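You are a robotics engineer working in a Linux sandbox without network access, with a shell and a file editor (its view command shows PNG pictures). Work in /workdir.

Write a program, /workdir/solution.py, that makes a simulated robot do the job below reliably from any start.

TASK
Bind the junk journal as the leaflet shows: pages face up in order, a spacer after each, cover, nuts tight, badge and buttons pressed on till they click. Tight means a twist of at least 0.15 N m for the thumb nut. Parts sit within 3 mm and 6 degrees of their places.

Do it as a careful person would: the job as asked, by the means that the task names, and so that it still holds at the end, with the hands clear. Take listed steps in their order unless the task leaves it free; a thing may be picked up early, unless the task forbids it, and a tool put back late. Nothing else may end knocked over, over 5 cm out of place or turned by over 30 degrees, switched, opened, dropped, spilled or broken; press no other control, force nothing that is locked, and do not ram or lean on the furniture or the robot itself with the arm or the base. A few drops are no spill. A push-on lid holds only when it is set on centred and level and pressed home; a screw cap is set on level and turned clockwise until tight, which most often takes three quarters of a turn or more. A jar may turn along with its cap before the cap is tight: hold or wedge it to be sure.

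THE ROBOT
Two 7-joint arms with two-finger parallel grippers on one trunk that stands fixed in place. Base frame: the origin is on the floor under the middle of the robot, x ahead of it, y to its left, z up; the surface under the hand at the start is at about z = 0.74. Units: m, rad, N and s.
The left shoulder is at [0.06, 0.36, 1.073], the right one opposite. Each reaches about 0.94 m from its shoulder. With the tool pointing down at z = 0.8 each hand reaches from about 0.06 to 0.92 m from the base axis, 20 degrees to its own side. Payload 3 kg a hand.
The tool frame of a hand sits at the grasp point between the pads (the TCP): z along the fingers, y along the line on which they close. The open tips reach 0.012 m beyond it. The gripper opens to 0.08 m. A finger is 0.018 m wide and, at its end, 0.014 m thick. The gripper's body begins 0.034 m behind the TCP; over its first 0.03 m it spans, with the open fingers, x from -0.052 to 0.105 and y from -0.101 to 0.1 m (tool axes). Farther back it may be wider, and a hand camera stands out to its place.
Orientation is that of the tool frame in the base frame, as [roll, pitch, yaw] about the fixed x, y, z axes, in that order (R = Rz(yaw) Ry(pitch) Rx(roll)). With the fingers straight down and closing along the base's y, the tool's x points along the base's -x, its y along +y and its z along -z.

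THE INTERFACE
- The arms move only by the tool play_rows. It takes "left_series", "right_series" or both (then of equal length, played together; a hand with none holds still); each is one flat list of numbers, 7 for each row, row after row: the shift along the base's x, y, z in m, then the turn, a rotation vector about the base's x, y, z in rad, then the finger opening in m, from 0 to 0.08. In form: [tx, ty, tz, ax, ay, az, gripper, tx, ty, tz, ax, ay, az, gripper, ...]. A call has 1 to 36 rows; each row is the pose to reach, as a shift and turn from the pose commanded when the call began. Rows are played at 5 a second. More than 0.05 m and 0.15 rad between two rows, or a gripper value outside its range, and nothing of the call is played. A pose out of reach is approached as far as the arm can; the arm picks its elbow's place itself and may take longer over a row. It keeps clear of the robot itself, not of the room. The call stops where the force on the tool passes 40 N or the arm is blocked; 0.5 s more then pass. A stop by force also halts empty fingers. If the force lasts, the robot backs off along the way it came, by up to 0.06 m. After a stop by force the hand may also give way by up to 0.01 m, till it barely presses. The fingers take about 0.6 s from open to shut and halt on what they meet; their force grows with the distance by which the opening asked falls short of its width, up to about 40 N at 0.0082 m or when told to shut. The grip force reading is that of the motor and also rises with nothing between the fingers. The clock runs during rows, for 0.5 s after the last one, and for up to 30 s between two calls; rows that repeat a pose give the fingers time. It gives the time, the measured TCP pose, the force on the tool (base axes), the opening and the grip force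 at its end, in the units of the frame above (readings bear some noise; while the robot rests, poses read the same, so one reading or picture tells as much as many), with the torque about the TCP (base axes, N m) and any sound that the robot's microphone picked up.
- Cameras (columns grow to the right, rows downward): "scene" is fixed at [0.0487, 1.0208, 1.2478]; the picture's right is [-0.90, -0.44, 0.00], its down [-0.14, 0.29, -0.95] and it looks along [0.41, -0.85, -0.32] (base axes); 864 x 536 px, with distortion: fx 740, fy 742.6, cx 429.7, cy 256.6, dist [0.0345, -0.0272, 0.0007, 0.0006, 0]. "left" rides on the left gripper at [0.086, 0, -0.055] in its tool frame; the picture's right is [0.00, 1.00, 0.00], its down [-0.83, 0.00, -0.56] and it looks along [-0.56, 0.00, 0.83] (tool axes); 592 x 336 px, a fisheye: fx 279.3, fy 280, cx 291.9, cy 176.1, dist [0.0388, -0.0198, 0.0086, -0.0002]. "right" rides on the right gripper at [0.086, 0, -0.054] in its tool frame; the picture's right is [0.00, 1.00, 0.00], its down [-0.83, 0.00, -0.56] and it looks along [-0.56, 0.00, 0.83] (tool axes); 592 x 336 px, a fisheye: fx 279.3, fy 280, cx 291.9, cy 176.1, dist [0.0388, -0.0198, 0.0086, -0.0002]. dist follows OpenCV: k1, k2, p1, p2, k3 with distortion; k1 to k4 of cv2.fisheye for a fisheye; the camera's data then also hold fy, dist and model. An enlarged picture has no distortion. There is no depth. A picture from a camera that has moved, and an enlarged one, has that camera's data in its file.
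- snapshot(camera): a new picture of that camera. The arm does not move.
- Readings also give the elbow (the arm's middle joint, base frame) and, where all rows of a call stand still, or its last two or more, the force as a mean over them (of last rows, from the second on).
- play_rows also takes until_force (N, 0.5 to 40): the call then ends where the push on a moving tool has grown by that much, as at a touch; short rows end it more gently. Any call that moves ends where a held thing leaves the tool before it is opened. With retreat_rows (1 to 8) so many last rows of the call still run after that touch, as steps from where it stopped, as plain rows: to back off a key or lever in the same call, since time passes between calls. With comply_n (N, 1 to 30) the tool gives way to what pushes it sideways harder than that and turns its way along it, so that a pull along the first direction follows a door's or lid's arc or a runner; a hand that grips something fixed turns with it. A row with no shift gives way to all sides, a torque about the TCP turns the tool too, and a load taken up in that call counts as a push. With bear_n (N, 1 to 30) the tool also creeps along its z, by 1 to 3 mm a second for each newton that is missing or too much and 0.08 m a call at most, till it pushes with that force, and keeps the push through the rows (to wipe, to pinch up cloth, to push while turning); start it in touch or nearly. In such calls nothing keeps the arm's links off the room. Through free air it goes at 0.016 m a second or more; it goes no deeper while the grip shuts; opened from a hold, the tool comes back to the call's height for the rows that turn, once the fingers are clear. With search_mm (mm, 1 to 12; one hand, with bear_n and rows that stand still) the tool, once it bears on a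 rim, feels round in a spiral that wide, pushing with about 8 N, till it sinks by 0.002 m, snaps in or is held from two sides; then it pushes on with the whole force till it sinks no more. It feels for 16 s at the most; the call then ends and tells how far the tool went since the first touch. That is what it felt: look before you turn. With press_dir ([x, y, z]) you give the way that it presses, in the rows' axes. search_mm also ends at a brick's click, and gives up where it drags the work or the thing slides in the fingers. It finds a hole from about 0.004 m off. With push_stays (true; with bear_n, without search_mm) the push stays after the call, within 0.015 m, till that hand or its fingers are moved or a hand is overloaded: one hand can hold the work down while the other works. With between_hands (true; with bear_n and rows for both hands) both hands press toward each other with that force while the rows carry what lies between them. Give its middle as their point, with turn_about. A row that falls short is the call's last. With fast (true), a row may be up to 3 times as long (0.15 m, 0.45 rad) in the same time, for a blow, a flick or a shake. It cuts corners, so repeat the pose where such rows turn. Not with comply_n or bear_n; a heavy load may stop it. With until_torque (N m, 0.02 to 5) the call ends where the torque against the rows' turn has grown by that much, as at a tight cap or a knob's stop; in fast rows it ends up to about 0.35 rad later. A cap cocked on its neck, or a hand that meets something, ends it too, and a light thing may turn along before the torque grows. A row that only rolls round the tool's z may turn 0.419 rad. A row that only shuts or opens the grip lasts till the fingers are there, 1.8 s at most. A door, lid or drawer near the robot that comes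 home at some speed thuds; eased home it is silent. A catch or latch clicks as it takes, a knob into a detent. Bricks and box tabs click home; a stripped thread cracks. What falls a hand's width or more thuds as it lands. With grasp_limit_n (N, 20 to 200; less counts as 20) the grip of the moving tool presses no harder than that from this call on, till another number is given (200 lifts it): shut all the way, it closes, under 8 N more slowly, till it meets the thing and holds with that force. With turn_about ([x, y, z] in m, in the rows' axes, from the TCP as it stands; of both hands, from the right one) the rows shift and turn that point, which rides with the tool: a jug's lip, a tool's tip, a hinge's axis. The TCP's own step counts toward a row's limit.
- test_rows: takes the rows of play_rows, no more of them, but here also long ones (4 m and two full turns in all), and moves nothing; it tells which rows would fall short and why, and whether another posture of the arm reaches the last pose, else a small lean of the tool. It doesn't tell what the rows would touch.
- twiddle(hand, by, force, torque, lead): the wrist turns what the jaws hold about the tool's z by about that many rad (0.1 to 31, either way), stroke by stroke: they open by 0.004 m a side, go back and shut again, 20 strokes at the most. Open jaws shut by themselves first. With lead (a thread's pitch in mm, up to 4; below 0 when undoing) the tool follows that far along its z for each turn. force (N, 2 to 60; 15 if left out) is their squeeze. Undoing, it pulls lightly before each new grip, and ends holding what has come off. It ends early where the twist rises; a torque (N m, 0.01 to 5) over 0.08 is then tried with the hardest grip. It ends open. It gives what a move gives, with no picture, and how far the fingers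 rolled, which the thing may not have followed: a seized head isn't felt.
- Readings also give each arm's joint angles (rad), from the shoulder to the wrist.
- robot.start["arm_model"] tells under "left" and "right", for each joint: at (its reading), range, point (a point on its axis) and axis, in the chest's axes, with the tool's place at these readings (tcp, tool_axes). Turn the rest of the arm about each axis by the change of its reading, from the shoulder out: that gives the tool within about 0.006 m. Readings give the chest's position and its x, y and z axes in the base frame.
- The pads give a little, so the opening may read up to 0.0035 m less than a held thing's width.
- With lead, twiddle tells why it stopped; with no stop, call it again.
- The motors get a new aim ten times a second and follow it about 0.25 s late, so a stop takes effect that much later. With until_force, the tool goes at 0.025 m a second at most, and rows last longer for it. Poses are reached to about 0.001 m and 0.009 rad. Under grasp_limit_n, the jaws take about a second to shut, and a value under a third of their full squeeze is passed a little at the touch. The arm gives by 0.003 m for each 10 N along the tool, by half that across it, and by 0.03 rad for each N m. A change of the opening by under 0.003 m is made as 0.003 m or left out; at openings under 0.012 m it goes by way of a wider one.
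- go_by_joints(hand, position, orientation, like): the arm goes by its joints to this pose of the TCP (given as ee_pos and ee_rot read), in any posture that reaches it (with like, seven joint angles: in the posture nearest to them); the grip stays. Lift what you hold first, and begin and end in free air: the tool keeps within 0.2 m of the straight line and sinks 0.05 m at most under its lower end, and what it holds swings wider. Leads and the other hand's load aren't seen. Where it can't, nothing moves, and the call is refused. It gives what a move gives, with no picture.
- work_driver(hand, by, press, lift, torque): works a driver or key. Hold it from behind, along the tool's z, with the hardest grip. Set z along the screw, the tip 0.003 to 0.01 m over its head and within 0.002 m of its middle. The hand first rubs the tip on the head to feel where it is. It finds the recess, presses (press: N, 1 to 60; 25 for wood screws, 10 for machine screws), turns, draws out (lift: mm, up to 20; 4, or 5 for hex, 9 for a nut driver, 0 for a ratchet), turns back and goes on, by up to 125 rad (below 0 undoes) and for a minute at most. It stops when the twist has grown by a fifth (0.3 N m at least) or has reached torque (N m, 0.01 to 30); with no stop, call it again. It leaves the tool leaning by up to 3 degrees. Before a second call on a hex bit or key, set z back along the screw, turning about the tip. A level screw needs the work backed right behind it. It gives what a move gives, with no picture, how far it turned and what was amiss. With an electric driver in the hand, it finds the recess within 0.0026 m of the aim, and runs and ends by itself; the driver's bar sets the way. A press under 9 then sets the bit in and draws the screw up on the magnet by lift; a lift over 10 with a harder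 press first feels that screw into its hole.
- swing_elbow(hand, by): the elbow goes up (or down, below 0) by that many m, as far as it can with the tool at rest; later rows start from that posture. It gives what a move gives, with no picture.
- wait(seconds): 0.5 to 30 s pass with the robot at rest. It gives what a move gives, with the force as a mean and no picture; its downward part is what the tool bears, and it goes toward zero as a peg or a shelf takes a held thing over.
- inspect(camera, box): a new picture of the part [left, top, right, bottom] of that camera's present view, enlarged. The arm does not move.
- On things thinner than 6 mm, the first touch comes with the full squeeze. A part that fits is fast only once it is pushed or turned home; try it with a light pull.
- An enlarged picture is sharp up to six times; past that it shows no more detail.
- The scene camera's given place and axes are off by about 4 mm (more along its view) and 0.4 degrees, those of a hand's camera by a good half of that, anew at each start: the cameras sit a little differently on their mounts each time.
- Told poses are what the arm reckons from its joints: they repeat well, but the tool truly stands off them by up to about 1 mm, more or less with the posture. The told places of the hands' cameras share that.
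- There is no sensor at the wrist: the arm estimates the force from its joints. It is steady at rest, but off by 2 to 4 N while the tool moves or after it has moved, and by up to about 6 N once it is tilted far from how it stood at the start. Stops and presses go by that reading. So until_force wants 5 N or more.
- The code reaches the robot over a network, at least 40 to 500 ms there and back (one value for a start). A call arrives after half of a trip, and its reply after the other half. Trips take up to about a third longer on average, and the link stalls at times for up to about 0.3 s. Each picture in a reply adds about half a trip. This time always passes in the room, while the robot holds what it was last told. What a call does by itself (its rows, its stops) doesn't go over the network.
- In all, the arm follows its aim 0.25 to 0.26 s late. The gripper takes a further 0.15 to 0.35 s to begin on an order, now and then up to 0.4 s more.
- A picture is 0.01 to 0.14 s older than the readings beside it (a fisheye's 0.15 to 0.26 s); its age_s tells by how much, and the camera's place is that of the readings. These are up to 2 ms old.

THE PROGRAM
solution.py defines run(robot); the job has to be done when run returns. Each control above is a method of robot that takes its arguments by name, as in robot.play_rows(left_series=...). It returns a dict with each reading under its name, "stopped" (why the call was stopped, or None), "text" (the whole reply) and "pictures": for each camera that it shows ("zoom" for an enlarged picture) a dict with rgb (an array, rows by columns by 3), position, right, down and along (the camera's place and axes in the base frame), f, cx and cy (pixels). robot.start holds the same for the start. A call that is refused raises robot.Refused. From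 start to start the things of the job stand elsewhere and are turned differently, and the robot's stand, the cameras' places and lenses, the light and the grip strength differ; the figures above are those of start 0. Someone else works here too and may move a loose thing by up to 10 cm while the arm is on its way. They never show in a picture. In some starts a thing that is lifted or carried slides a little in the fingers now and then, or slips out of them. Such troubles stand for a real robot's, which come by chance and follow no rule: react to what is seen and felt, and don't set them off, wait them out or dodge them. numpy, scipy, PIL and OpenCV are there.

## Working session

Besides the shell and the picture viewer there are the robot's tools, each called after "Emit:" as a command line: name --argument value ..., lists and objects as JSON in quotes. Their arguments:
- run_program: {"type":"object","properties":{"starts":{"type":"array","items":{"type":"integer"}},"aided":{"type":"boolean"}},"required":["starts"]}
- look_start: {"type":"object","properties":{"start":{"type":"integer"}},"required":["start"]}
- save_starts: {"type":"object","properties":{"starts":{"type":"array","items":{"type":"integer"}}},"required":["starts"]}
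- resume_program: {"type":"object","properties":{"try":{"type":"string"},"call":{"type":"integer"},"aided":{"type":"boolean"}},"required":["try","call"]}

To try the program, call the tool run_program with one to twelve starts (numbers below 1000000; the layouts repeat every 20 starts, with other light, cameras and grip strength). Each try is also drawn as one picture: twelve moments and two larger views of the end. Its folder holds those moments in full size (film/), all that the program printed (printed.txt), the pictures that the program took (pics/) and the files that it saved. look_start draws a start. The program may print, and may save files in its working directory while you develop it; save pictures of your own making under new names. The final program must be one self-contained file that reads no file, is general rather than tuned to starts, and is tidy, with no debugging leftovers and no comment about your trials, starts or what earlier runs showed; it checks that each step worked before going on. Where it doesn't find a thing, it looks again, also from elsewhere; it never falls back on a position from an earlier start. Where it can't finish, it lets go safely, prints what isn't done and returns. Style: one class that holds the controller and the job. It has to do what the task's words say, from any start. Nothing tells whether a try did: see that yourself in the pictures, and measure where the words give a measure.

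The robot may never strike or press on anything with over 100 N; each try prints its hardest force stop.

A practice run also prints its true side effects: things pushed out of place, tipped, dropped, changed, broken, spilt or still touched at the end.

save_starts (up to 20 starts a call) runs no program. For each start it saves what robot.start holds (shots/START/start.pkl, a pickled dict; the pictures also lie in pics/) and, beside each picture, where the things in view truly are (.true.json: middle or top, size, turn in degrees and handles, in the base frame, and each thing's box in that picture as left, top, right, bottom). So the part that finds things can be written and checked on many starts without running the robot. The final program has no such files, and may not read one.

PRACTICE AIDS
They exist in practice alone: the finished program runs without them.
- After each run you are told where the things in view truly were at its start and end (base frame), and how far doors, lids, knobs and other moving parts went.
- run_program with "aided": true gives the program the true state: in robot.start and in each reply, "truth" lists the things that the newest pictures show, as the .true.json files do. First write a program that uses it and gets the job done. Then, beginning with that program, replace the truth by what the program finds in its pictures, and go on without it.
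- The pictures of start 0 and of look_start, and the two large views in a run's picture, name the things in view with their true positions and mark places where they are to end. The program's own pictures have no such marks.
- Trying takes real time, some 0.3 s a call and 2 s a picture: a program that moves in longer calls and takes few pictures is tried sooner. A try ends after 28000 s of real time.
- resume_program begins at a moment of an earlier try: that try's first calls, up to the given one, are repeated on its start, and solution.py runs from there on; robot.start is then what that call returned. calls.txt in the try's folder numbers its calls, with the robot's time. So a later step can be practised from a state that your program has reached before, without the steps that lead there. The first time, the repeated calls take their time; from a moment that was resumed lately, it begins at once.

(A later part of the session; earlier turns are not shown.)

```bash
cd /workdir; ls dev; cat dev/build.sh; cat dev/final.py; ls runs/036_start1002; cat runs/036_start1002/printed.txt; wc -l runs/036_start1002/calls.txt; cat src/2_ctrl.py
```

```text
astray.sh
ba.pkl
ba.py
base.py
build.sh
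col.py
det.pkl
det.py
dropper.py
drops.sh
e1.py
e2.py
e3.py
e4.py
e5.py
e6.py
ed.py
final.py
geo.py
geo2.py
geo3.py
geo4.py
hooks.py
layouts.py
lib.py
log.sh
lost.py
m_left_0.png
m_left_12.png
m_right_0.png
m_right_12.png
m_scene_0.png
m_scene_12.png
m_scene_18.png
m_scene_6.png
mont.py
names.py
o_blue.png
o_front.png
o_green.png
o_purple.png
o_red.png
o_yellow.png
re_pin.py
replay820.py
rlog.sh
seat.py
sheet.png
sheet.py
show.py
span.sh
st.py
stud.py
t1.py
t_astray.py
t_cg.py
t_common.py
t_drop.py
t_drop2.py
t_flip.py
t_grip.py
t_hold.py
t_leaf.py
t_nut.py
t_off.py
t_phys.py
t_press.py
t_press0.py
t_res.py
t_short.py
t_sp.py
t_stud.py
t_survey.py
t_sus.py
t_way.py
t_x.py
topng.py
v.png
v2.png
v3.png
v4.png
v6.png
#!/bin/bash
# build.sh [test tail]: development build; with no argument, the job with hooks
cd /workdir; cat src/*.py dev/hooks.py $1 > solution.py; python3 -m py_compile solution.py
"""Writes the final solution.py from src: strips the notes and what only they use."""
import re, glob, sys
s = ''.join(open(f).read() for f in sorted(glob.glob('/workdir/src/*.py')))
s = ''.join(l for l in s.splitlines(True) if not l.lstrip().startswith('self.note('))
def sub(a, b):
    global s
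    assert s.count(a) == 1, (a, s.count(a)); s = s.replace(a, b)
sub('''        best = next((choice for choice in choices[:12] if self.can_reach(choice[1].tool)), choices[0])
        return best
''', '''        return next((choice for choice in choices[:12] if self.can_reach(choice[1].tool)), choices[0])
''')
sub('''        left = self.lower(goal, force=6)
        self.set_fingers(0.0)''', '''        self.lower(goal, force=6)
        self.set_fingers(0.0)''')
sub('for score, where in sightings(view', 'for _, where in sightings(view')
sub('''        left = self.lower(tool)
        if left < 2:''', '''        if self.lower(tool) < 2:''')
sub('''            left = self.lower(goal, force=6)
            if left < 2.2:''', '''            if self.lower(goal, force=6) < 2.2:''')
assert 'note(' not in s
open(sys.argv[1] if len(sys.argv) > 1 else '/workdir/solution.py', 'w').write(s)
calls.txt
film
film.png
pics
printed.txt
solution.py
The cover got away.
The button got away.
Stopped: the button could not be picked up. Not fitted: button.
1191 runs/036_start1002/calls.txt

class Binder:
    """The controller of both arms and the job. One hand works at a time; the other is parked."""

    def __init__(self, robot):
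        self.robot = robot
        self.reading = robot.start
        self.mounts, self.lenses = {}, robot.start["pictures"]
        for self.hand in ("right", "left"):
            axes = np.array(robot.start["arm_model"][self.hand]["tool_axes"]) @ robot.start["chest axes"]
            tool = self.tool()
            tool[:3, :3] = Rotation.from_matrix(axes.T).as_matrix()
            self.mounts[self.hand] = inv(tool) @ told_camera(self.lenses[self.hand])
        self.mount_errors = {hand: np.eye(4) for hand in SIDE}
        self.opening = 80.0
        self.heard = ""
        self.table = TABLE_GUESS
        self.jig, self.jig_for = None, {}
        self.play_in_jig = np.eye(4)      # the loose back cover, in the jig's frame
        self.leaflet = pose(x=130)        # its foot, in the jig's frame: close behind until it has been seen
        self.fitted = []                  # the names and places of the parts on the book
        self.hints = {name: [] for name in COLOURS}     # where such parts were seen
        self.upset = set()                # the parts that may lie any way up
        self.held = None                  # the part in the fingers, in the tool's frame
        self.grip_width = None
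        self.resting_place = None         # where that part can be put down

    # ------------------------------------------------------------ arms

    def tool(self):
        tool = pose(*np.multiply(self.reading[self.hand + "_ee_pos"], 1000))
        tool[:3, :3] = Rotation.from_euler("xyz", self.reading[self.hand + "_ee_rot"]).as_matrix()
        return tool

    def width(self):
        return 1000 * self.reading[self.hand + "_width"]

    def heading(self, tool):
        return heading(self.hand, tool)

    def rows_of(self, tools):
        start = self.tool()
        series = []
        for tool in tools:
            turn = Rotation.from_matrix(tool[:3, :3] @ start[:3, :3].T).as_rotvec()
            series += [*(tool[:3, 3] - start[:3, 3]) / 1000, *turn, self.opening / 1000]
        return {self.hand + "_series": [float(value) for value in series]}

    def play(self, tools, **options):
        """Plays one row for each tool pose; gives the reason of a stop, if any."""
        self.reading = self.robot.play_rows(**self.rows_of(tools), **options)
        self.heard += str(self.reading.get("heard", ""))
        stop = self.reading["stopped"]
        if self.held is not None and (self.width() < 0.6 * self.grip_width or "left the tool" in str(stop)):
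            raise Slipped
        return stop

    def path(self, goals, pace):
        """Poses along straight lines through the goals, less than pace mm and a row's turn apart."""
        tools, last = [], self.tool()
        for goal in goals:
            turn = self.heading(goal) - self.heading(last)
            lean = six_of(inv(last) @ pose(yaw=-turn) @ goal)[3:]
            shift = goal[:3, 3] - last[:3, 3]
            count = int(max(np.linalg.norm(shift) / pace, (abs(turn) + np.linalg.norm(lean)) / 0.135)) + 1
            for part in np.arange(1, count + 1) / count:
                tool = pose(yaw=part * turn) @ last @ nudge([0, 0, 0, *(part * lean)])
                tool[:3, 3] = last[:3, 3] + part * shift
                tools.append(tool)
            last = goal
        return tools

    def move(self, *goals, pace=40.0, rest=1, **options):
        """Goes through the goals by pace mm a row; gives the reason of a stop, if any."""
        for _ in range(8):
            tools = self.path(goals, pace)
            rows, goals = tools[:22], tools[22:]
            stop = self.play(rows + ([] if goals else rows[-1:] * rest), **options)
            if stop or not goals:
                break
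        return stop

    def raised(self, tool):
        lowest = apply(tool, np.vstack([BODY, fingers_at(80)]))[:, 2].min()
        return pose(z=max(0, self.table + SAFE - lowest)) @ tool

    def can_reach(self, goal):
        tools = self.path([unfolded(self.hand, self.raised(goal))], 60.0)[::-3][::-1] + [goal]
        return "short" not in self.robot.test_rows(**self.rows_of(tools))["text"]

    def settle(self, goal):
        """Goes to the goal and takes out what the arm fell short by."""
        for _ in range(4):
            self.move(goal, pace=15.0, rest=2)
            error = six_of(inv(goal) @ self.tool())
            if np.linalg.norm(error[:2]) < 0.3 and abs(error[2]) < 0.5 and np.linalg.norm(error[3:]) < 0.004:
                break

    def lower(self, goal, force=8):
        """Goes straight on to the goal, slowly at the end, or until it touches; gives the way that is left."""
        back = self.tool()[:3, 3] - goal[:3, 3]
        back /= np.linalg.norm(back)
        last, left = np.inf, (self.tool() - goal)[:3, 3] @ back
        while left < last - 0.8:
            goals = [pose(*way * back) @ goal for way in (7.5, 6.0, 4.5, 3.0, 1.5) if way < left - 0.7]
            stop = self.move(*goals, goal, pace=5.0, until_force=force)
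            last, left = left, (self.tool() - goal)[:3, 3] @ back
            if not stop:
                break
        return left

    def lift(self, height, pace=10.0):
        self.move(pose(z=height) @ self.tool(), pace=pace, rest=0)

    def cruise(self, *goals):
        """Goes through the goals and round the shoulder, and brings the elbow back up if it has drifted aside."""
        way = self.path(goals, 38.0)
        self.move(*[unfolded(self.hand, tool) for tool in way[:-1]], way[-1], rest=3)
        wrist = wrist_of(self.hand, self.tool())
        elbow = np.multiply(self.reading[self.hand + "_elbow"], 1000) - SHOULDER[self.hand]
        aside = abs(wrist[0] * elbow[1] - wrist[1] * elbow[0]) / np.linalg.norm(wrist[:2])
        self.note("   elbow", self.hand, aside, np.linalg.norm(wrist), np.array(self.reading[self.hand + "_joint angles"]))
        if aside > 120 and np.linalg.norm(wrist) > FOLDED + 60:
            self.reading = self.robot.swing_elbow(hand=self.hand, by=0.3)
            self.note("   swung", np.array(self.reading[self.hand + "_joint angles"]), self.reading["stopped"])

    def swing_to(self, goal, like=None):
        """In free air: goes to the goal by the joints, into a posture like the one given, or like the first."""
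        angles = Rotation.from_matrix(goal[:3, :3]).as_euler("xyz")
        with contextlib.suppress(self.robot.Refused):
            self.reading = self.robot.go_by_joints(hand=self.hand, position=(goal[:3, 3] / 1000).tolist(), orientation=angles.tolist(),
                                                   like=list(like or self.robot.start[self.hand + "_joint angles"]))
        self.note("   joints", self.hand, np.array(self.reading[self.hand + "_joint angles"]), six_of(inv(goal) @ self.tool()), self.reading["stopped"])
        self.move(goal)

    def travel(self, goal):
        """Goes up, over and down to the goal, clear of the posts."""
        start, goals = self.tool(), []
        if apart(start, goal) > 15 or np.linalg.norm(six_of(inv(start) @ goal)[3:]) > 0.3:
            goals = [self.raised(tool) for tool in (start, goal) if self.raised(tool)[2, 3] > tool[2, 3] + 3]
        self.cruise(*goals, goal)

    def carry(self, kind, goal):
        """Takes the part in the hand to the goal: over the book, but low elsewhere, so that it can't fall far."""
        points = np.vstack([points_of(kind, self.held), fingers_at(self.grip_width), BODY])
        goals = []
        for tool in [self.tool()] + self.path([goal], 35.0):
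            x, y, z = apply(inv(self.jig) @ tool, points).T
            floor = np.clip(POST_TOP + 12 - 1.5 * (to_book(x, y) - 15), LOW, POST_TOP + 12)
            goals.append(pose(z=(floor - z).max()) @ tool)
        self.cruise(*goals, goal)

    def ease_off(self):
        """Lifts the fingertips just clear of what they touch."""
        touch = self.tool()[2, 3]
        for _ in range(6):
            if self.tool()[2, 3] < touch + 0.55:
                self.move(pose(z=0.7) @ self.tool())

    def feel(self, spot):
        """Sets the left fingertip of the open hand on a spot; gives how far over it the touch comes."""
        self.opening = 80.0
        tool = spot @ pose(y=-40, z=TIP) @ DOWN
        if not in_reach(self.hand, tool):
            tool = spot @ pose(-9, -40, pitch=-0.1) @ pose(9, 0, TIP) @ DOWN
        self.move(at_height(tool, max(self.tool()[2, 3], tool[2, 3] + 10)), pace=10.0, rest=3)
        rise = self.lower(pose(z=-4) @ tool, force=6) - 4
        self.note("touch", rise)
        self.lift(10)
        return rise

    def set_fingers(self, opening):
        self.opening = opening
        return self.play([self.tool()] * 3)

    def parking(self):
        side = SIDE[self.hand]
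        aside = 430 if self.jig is None else max(430, side * self.jig[1, 3] + 450)
        return pose(360, side * aside, self.table + 280) @ DOWN

    def park(self):
        self.opening = 80.0
        self.travel(self.parking())

    def use(self, hand):
        """Gets the other arm out of the way, and takes the jig's place as this arm reckons it."""
        if hand != self.hand:
            self.park()
            self.hand = hand
        if hand in self.jig_for:
            self.jig = self.jig_for[hand]
            self.table = self.jig[2, 3]

    # ------------------------------------------------------------ cameras

    def view_of(self, picture):
        told = told_camera(picture)
        return dict(camera=told @ self.mount_errors[self.hand], tool=told @ inv(self.mounts[self.hand]),
                    opening=self.width(), image=cv2.GaussianBlur(picture["rgb"].astype(np.float32), (0, 0), 0.7),
                    fx=picture["f"], fy=picture.get("fy", picture["f"]), cx=picture["cx"], cy=picture["cy"],
                    dist=picture.get("dist"))

    def close_up(self, points):
        """An enlarged picture that takes in these points."""
        lens = self.view_of(self.lenses[self.hand])
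        camera = self.tool() @ self.mounts[self.hand] @ self.mount_errors[self.hand]
        pixels = project(lens, apply(inv(camera), points))
        size = np.array(lens["image"].shape[1::-1])
        middle = np.clip((pixels.min(axis=0) + pixels.max(axis=0)) / 2, 30, size - 30)
        half = np.maximum(np.ptp(pixels, axis=0) / 2, 40)
        corners = np.r_[np.maximum(middle - half, 0), np.minimum(middle + half, size)]
        reply = self.robot.inspect(camera=self.hand, box=[int(value) for value in corners])
        return self.view_of(reply["pictures"]["zoom"])

    def close_up_of(self, kind, where, margin=6.0):
        shape = SHAPES[kind]
        half_x, half_y = np.abs(shape["outline"]).max(axis=0) + margin
        return self.close_up(apply(where, [(x, y, shape["top"]) for x, y in box(0, 0, half_x, half_y)]))

    def close_up_round(self, kind, where):
        """An enlarged picture that takes in the part, whichever way it is turned."""
        half = np.abs(SHAPES[kind]["outline"]).max() + 18
        return self.close_up([middle_of(kind, where) + (x, y, 0) for x, y in box(0, 0, half, half)])

    def aim(self, point, distance, yaw=0.0, pitch=0.6):
        """Points the camera at a point, from straight above as far as pitch (0.6) and the arm's reach allow."""
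        for lean in np.arange(pitch, -0.31, -0.1):
            tool = pose(yaw=yaw, pitch=lean) @ DOWN
            tool[:3, 3] = point - apply(tool @ self.mounts[self.hand], [0, 0, distance])
            if in_reach(self.hand, tool):
                break
        self.opening = 80.0
        self.travel(tool)

    # ------------------------------------------------------------ the jig

    def find_jig(self):
        for x, y in ((580, -130), (480, -250), (680, -50), (580, -350), (580, 100)):
            self.use("right" if y < 0 else "left")
            self.aim(np.array([x, y, self.table]), 410)
            view = self.view_of(self.robot.snapshot(camera=self.hand)["pictures"][self.hand])
            _, guess = next(matches(view, "jig", turned(pose(x, y, self.table), range(-24, 25, 3)), 230, 2.0))
            view = self.close_up_of("jig", guess, margin=25)
            guess, share = locate(view, "jig", turned(guess, np.arange(-3, 3.1, 0.5)), 12, slack_of("jig"))
            if share > 0.6:
                self.jig = at_height(levelled(guess), self.table)
                return
        raise Unfinished("the jig with the back cover was not found")

    def sight_jig(self):
        """The camera's pose, and the jig's in its frame; None if the picture doesn't tell."""
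        view = self.close_up(apply(self.jig, [(x, y, 5) for x, y in box(0, 0, 96, 56)] + [(1.2 * x, y, POST_TOP + 5) for x, y in POSTS]))
        guesses = [guess for z in (0, -4, 4) for guess in turned(pose(z=z) @ self.jig, (0, -0.7, 0.7))]
        where, share = locate(view, "jig", guesses, 10, slack_of("jig"))
        self.note("jig", share)
        return (view["camera"], inv(view["camera"]) @ where) if share > 0.6 else None

    def calibrate(self, hand):
        """Finds how the camera sits on the hand, and where this arm meets the jig, from several sides; tells whether it has."""
        self.use(hand)
        looks = []
        for turn, pitch in ((0.0, 0.6), (0.9, 0.2), (-0.9, 0.2), (0.0, -0.15), (0.5, 0.5), (-0.5, 0.5), (0.4, 0.0)):
            if len(looks) < 4:
                self.aim(apply(self.jig, [0, 0, 25]), 235, yaw_of(self.jig) + turn, pitch)
                looks += filter(None, [self.sight_jig()])
        for back in (0, 10, 20):
            self.travel(self.jig @ pose(x=-back, z=back) @ OVERLOOK)
            overlook = self.sight_jig()
            if overlook:
                break
        if len(looks) < 4 or not overlook:
            return False

        def misfit(values):
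            jig = self.jig @ nudge(values[6:])
            errors = np.hstack([six_of(inv(jig) @ camera @ nudge(values[:6]) @ seen) * [1, 1, 1, 300, 300, 300]
                                for camera, seen in looks + [overlook]])
            return errors, np.ones_like(errors)

        slack = [2.5, 2.5, 4] + [0.005] * 3 + [8, 8, 3, 5e-4, 5e-4, 0.03]
        values = solve(misfit, solve(misfit, np.zeros(12), slack, 3.0), slack, 0.4)
        mount_error = nudge(values[:6])
        camera, seen = overlook
        jig = by_tips(camera @ mount_error @ seen)
        self.note("calibrated", hand, values * ([1] * 3 + [1000] * 3 + [1] * 3 + [1000] * 3), six_of(jig), misfit(values)[0].std())

        # A touch on the back cover tells how the heights that the camera gives stand to the fingertips.
        rise = self.feel(jig @ pose(y=7, z=BACK_TOP))
        if abs(rise) > 3.5:
            return False
        self.mount_errors[hand] = inv(self.mounts[hand]) @ pose(z=-rise) @ self.mounts[hand] @ mount_error
        self.jig_for[hand] = pose(z=rise) @ jig
        self.use(hand)
        return True

    def find_posts(self):
        """Measures from two sides where the tips of the posts stand: the back cover may have been pulled out of the jig."""
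        views = []
        for turn in (0.0, 0.9):
            self.aim(apply(self.jig, [0, SPINE, POST_TOP]), 180, yaw_of(self.jig) + turn, 0.1)
            views.append(self.close_up(apply(self.jig, [(x, y, POST_TOP - 4) for x, y in box(0, SPINE, 60, 20)])))
        guess, _ = locate(views[0], "posts", turned(self.jig @ pose(z=1.5), range(-6, 7)), 10, slack_of("posts"))
        posts = next(triangulate(views, "posts", [guess]))
        self.note("FIND POSTS", six_of(inv(self.jig) @ by_tips(posts)) * [1, 1, 1, 57.3, 57.3, 57.3], np.array([share_of([view], "posts", posts) for view in views]))
        if share_of(views, "posts", posts) > 0.65:
            self.play_in_jig = inv(self.jig) @ by_tips(posts)

    def book(self):
        """The frame of the back cover with its posts."""
        return self.jig @ self.play_in_jig
```

```bash
cd /workdir; cat dev/replay820.py; cat dev/hooks.py; sed -n 712,790p runs/036_start1002/calls.txt | cut -c1-200; ls runs/036_start1002/pics | awk -F_ '$1>=712' | tr '\n' ' ' | cut -c1-2500
```

```text
import sys, json, pickle, types
sys.path.insert(0, '/workdir/old')
from solution_033 import *
from PIL import Image
np.set_printoptions(precision=2, suppress=True, linewidth=200)
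D = '/workdir/runs/033_start820/pics/'
def pic(n, cam='zoom'):
    p = json.load(open(f'{D}{n:03d}_{cam}.json')); p['rgb'] = np.array(Image.open(f'{D}{n:03d}_{cam}.png').convert('RGB')); return p
robot = types.SimpleNamespace(start=pickle.load(open('/workdir/shots/820/start.pkl', 'rb')), snapshot=lambda camera: {'pictures': {camera: pic(3, 'right')}})
b = Binder(robot)
queue = [5, 7, 10, 13, 15, 18, 27, 30, 33, 35, 38]
b.close_up = lambda points: b.view_of(pic(queue.pop(0)))
b.aim = b.travel = lambda *a: None
b.park = lambda: None
b.feel = lambda spot: 0.0
b.find_jig(); print(b.calibrate('right'), b.calibrate('left'))
for h in SIDE: print(h, six_of(b.jig_for[h]) * [1,1,1,57.3,57.3,57.3], six_of(b.mount_errors[h]) * [1,1,1,57.3,57.3,57.3])
b.use('right')
S = [1, 1, 1, 57.3, 57.3, 57.3]
v = b.view_of(pic(425))
posts, share = fit([v], "posts", b.book(), (0.5, 0.5, 1e-3, 1e-5, 1e-5, 0.005), reach=1.0)
print('posts', six_of(inv(b.jig) @ posts) * S, share)
if share > 0.7: b.play_in_jig = levelled(inv(b.jig) @ posts)
cover = b.book() @ pose(z=62.5); seat = b.book() @ pose(0, -9, 66.5)
w, s = fit([v], 'cover', cover, (0.3, 0.3, 0.2, 0.002, 0.002, 0.004), reach=0.8); print('cover 425', six_of(inv(cover) @ w) * S, s)
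for n in (624, 629, 634, 646, 651, 656, 668, 679, 727, 737, 744, 767, 777, 788, 840, 848, 855, 860):
    v = b.view_of(pic(n)); v['opening'] = 30.5
    guess = v['tool'] @ DOWN @ pose(3.5, 0, -14)
    gs = [guess @ pose(z=d, pitch=p) for d in (0, 2, -2, -4) for p in np.radians(sorted(range(-18, 19, 3), key=abs))]
    w, s = locate(v, 'badge', gs, 10, slack_of('badge', 2.0, 1.0, 0.03))
    print(n, 'tool', (six_of(inv(seat) @ v['tool'] @ DOWN) * S), 'held', six_of(DOWN @ inv(v['tool']) @ w) * S, 'on seat', (six_of(inv(seat) @ w) * S)[:3], round(s, 2), round(clearness(v, 'badge', w), 2))

# ======== development hooks
import pickle as _pk, time as _time
np.set_printoptions(precision=2, suppress=True, linewidth=200)
_LOG = open('log.txt', 'w'); _VIEWS = []
def _note(self, *a):
    print('[%.0f v%d]' % (self.reading['t'], len(_VIEWS) - 1), *[round(float(x), 2) if isinstance(x, (float, np.floating)) else x for x in a], file=_LOG, flush=True)
Binder.note = _note
def p6(T): return np.r_[T[:3, 3], np.degrees(Rotation.from_matrix(T[:3, :3]).as_euler('xyz'))]
_vo = Binder.view_of
def _view_of(self, picture):
    v = _vo(self, picture); hand = self.hand
    if picture is not self.lenses[hand]:
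        v['n'] = len(_VIEWS); _VIEWS.append(1)
        _pk.dump({**{k: x for k, x in v.items() if k != 'image'}, 'jpg': cv2.imencode('.webp', picture['rgb'], [cv2.IMWRITE_WEBP_QUALITY, 98])[1], 'hand': hand, 'table': self.table, 'jig': self.jig, 'fitted': list(self.fitted)}, open('v%03d.pkl' % v['n'], 'wb'))
    return v
Binder.view_of = _view_of
_fit = fit; _FITS = open('fits.pkl', 'wb')
def fit(views, kind, guess, slack, *a, **k):
    w, s = _fit(views, kind, guess, slack, *a, **k)
    _pk.dump(([v['n'] for v in views], kind, guess, slack, w, s), _FITS); _FITS.flush()
    return w, s
_play = Binder.play
def _play2(self, tools, **o):
    hand = self.hand
    try: return _play(self, tools, **o)
    finally:
        r = self.reading; stop = r['stopped']
        if 'out of reach' in r['text']: self.note('  SHORT', [l for l in r['text'].split('\n') if 'out of reach' in l][0][:200], p6(self.tool() @ DOWN))
        if (stop and 'changed by as much' not in stop) or r.get('heard'): self.note('  PLAY', hand, o, p6(inv(self.jig if self.jig is not None else np.eye(4)) @ self.tool() @ DOWN), 'F', r[hand + '_ft_force'], 'w', self.width(), str(stop)[:200], r.get('heard'))
Binder.play = _play2
712 1554.0 s play_rows
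713 1554.2 s inspect
714 1555.7 s inspect
715 1560.2 s play_rows
716 1560.3 s inspect
717 1564.1 s play_rows
718 1564.3 s inspect
719 1570.0 s play_rows
720 1570.2 s inspect
721 1574.6 s play_rows
722 1574.8 s inspect
723 1578.6 s play_rows
724 1578.8 s inspect
725 1584.0 s play_rows
726 1584.2 s inspect
727 1588.4 s play_rows
728 1588.6 s inspect
729 1592.4 s play_rows
730 1592.6 s inspect
731 1595.3 s test_rows
732 1598.4 s play_rows
733 1598.6 s inspect
734 1601.2 s play_rows
735 1602.9 s play_rows
736 1604.2 s play_rows
737 1605.5 s play_rows
738 1606.8 s play_rows
739 1609.3 s play_rows
740 1610.5 s play_rows
741 1612.0 s play_rows
742 1614.3 s play_rows
743 1614.5 s inspect
744 1615.6 s inspect
745 1617.3 s inspect
746 1622.1 s play_rows
747 1622.3 s inspect
748 1626.1 s play_rows
749 1626.3 s inspect
750 1632.3 s play_rows
751 1632.5 s inspect
752 1636.9 s play_rows
753 1637.1 s inspect
754 1640.9 s play_rows
755 1641.1 s inspect
756 1644.0 s test_rows
757 1647.1 s play_rows
758 1648.6 s play_rows
759 1649.9 s play_rows
760 1651.2 s play_rows
761 1652.5 s play_rows
762 1654.8 s play_rows
763 1656.5 s play_rows
764 1658.2 s play_rows
765 1659.6 s play_rows
766 1662.0 s play_rows
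767 1662.1 s inspect
768 1663.6 s inspect
769 1668.1 s play_rows
770 1668.3 s inspect
771 1672.1 s play_rows
772 1672.2 s inspect
773 1677.6 s play_rows
774 1677.8 s inspect
775 1682.3 s play_rows
776 1682.6 s inspect
777 1686.4 s play_rows
778 1686.6 s inspect
779 1692.0 s play_rows
780 1692.2 s inspect
781 1696.8 s play_rows
782 1697.0 s inspect
783 1700.8 s play_rows
784 1700.9 s inspect
785 1703.3 s test_rows
786 1709.9 s play_rows
787 1712.9 s play_rows
788 1714.4 s play_rows
789 1717.2 s play_rows
790 1718.6 s play_rows
1003_zoom.json 1003_zoom.png 1004_zoom.json 1004_zoom.png 1006_zoom.json 1006_zoom.png 1008_zoom.json 1008_zoom.png 1010_zoom.json 1010_zoom.png 1012_zoom.json 1012_zoom.png 1014_zoom.json 1014_zoom.png 1016_zoom.json 1016_zoom.png 1018_zoom.json 1018_zoom.png 1020_zoom.json 1020_zoom.png 1022_zoom.json 1022_zoom.png 1023_zoom.json 1023_zoom.png 1025_zoom.json 1025_zoom.png 1027_zoom.json 1027_zoom.png 1029_zoom.json 1029_zoom.png 1031_zoom.json 1031_zoom.png 1033_zoom.json 1033_zoom.png 1041_zoom.json 1041_zoom.png 1042_zoom.json 1042_zoom.png 1044_zoom.json 1044_zoom.png 1046_zoom.json 1046_zoom.png 1049_zoom.json 1049_zoom.png 1051_zoom.json 1051_zoom.png 1053_zoom.json 1053_zoom.png 1055_zoom.json 1055_zoom.png 1057_zoom.json 1057_zoom.png 1059_zoom.json 1059_zoom.png 1061_zoom.json 1061_zoom.png 1063_zoom.json 1063_zoom.png 1065_zoom.json 1065_zoom.png 1067_zoom.json 1067_zoom.png 1069_zoom.json 1069_zoom.png 1071_zoom.json 1071_zoom.png 1073_zoom.json 1073_zoom.png 1075_zoom.json 1075_zoom.png 1077_zoom.json 1077_zoom.png 1079_zoom.json 1079_zoom.png 1081_zoom.json 1081_zoom.png 1083_zoom.json 1083_zoom.png 1085_zoom.json 1085_zoom.png 1087_zoom.json 1087_zoom.png 1089_zoom.json 1089_zoom.png 1091_zoom.json 1091_zoom.png 1093_zoom.json 1093_zoom.png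 1095_zoom.json 1095_zoom.png 1097_zoom.json 1097_zoom.png 1098_zoom.json 1098_zoom.png 1100_zoom.json 1100_zoom.png 1102_zoom.json 1102_zoom.png 1104_zoom.json 1104_zoom.png 1106_zoom.json 1106_zoom.png 1108_zoom.json 1108_zoom.png 1110_zoom.json 1110_zoom.png 1112_zoom.json 1112_zoom.png 1113_zoom.json 1113_zoom.png 1114_zoom.json 1114_zoom.png 1116_zoom.json 1116_zoom.png 1118_zoom.json 1118_zoom.png 1120_zoom.json 1120_zoom.png 1122_zoom.json 1122_zoom.png 1124_zoom.json 1124_zoom.png 1126_zoom.json 1126_zoom.png 1128_zoom.json 1128_zoom.png 1130_zoom.json 1130_zoom.png 1138_zoom.json 1138_zoom.png 1139_zoom.json 1139_zoom.png 1141_zoom.json 1141_zoom.png 1143_zoom.json 1143_zoom.png 1145_zoom.json 1145_zoom.png 1147_zoom.json 1147_zoom.png 1149_zoom.json 1149_zoom.png 1151_zoom.json 1151_zoom.png 1152_zoom.json 1152_zoom.png 1156_zoom.json 1156_zoom.png 1158_zoom.json 1158_zoom.png 1160_zoom.json 1160_zoom.png 1161_zoom.json 1161_zoom.png 1162_zoom.json 1162_zoom.png 1163_zoom.json 1163_zoom.png 1164_zoom.json 1164_zoom.png 1166_zoom.json 1166_zoom.png 1168_zoom.json 1168_zoom.png 1170_zoom.json 1170_zoom.png 1171_zoom.json 1171_zoom.png 1172_zoom.json 1172_zoom.png 1173_zoom.json 1173_zoom.png 1175_z
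```

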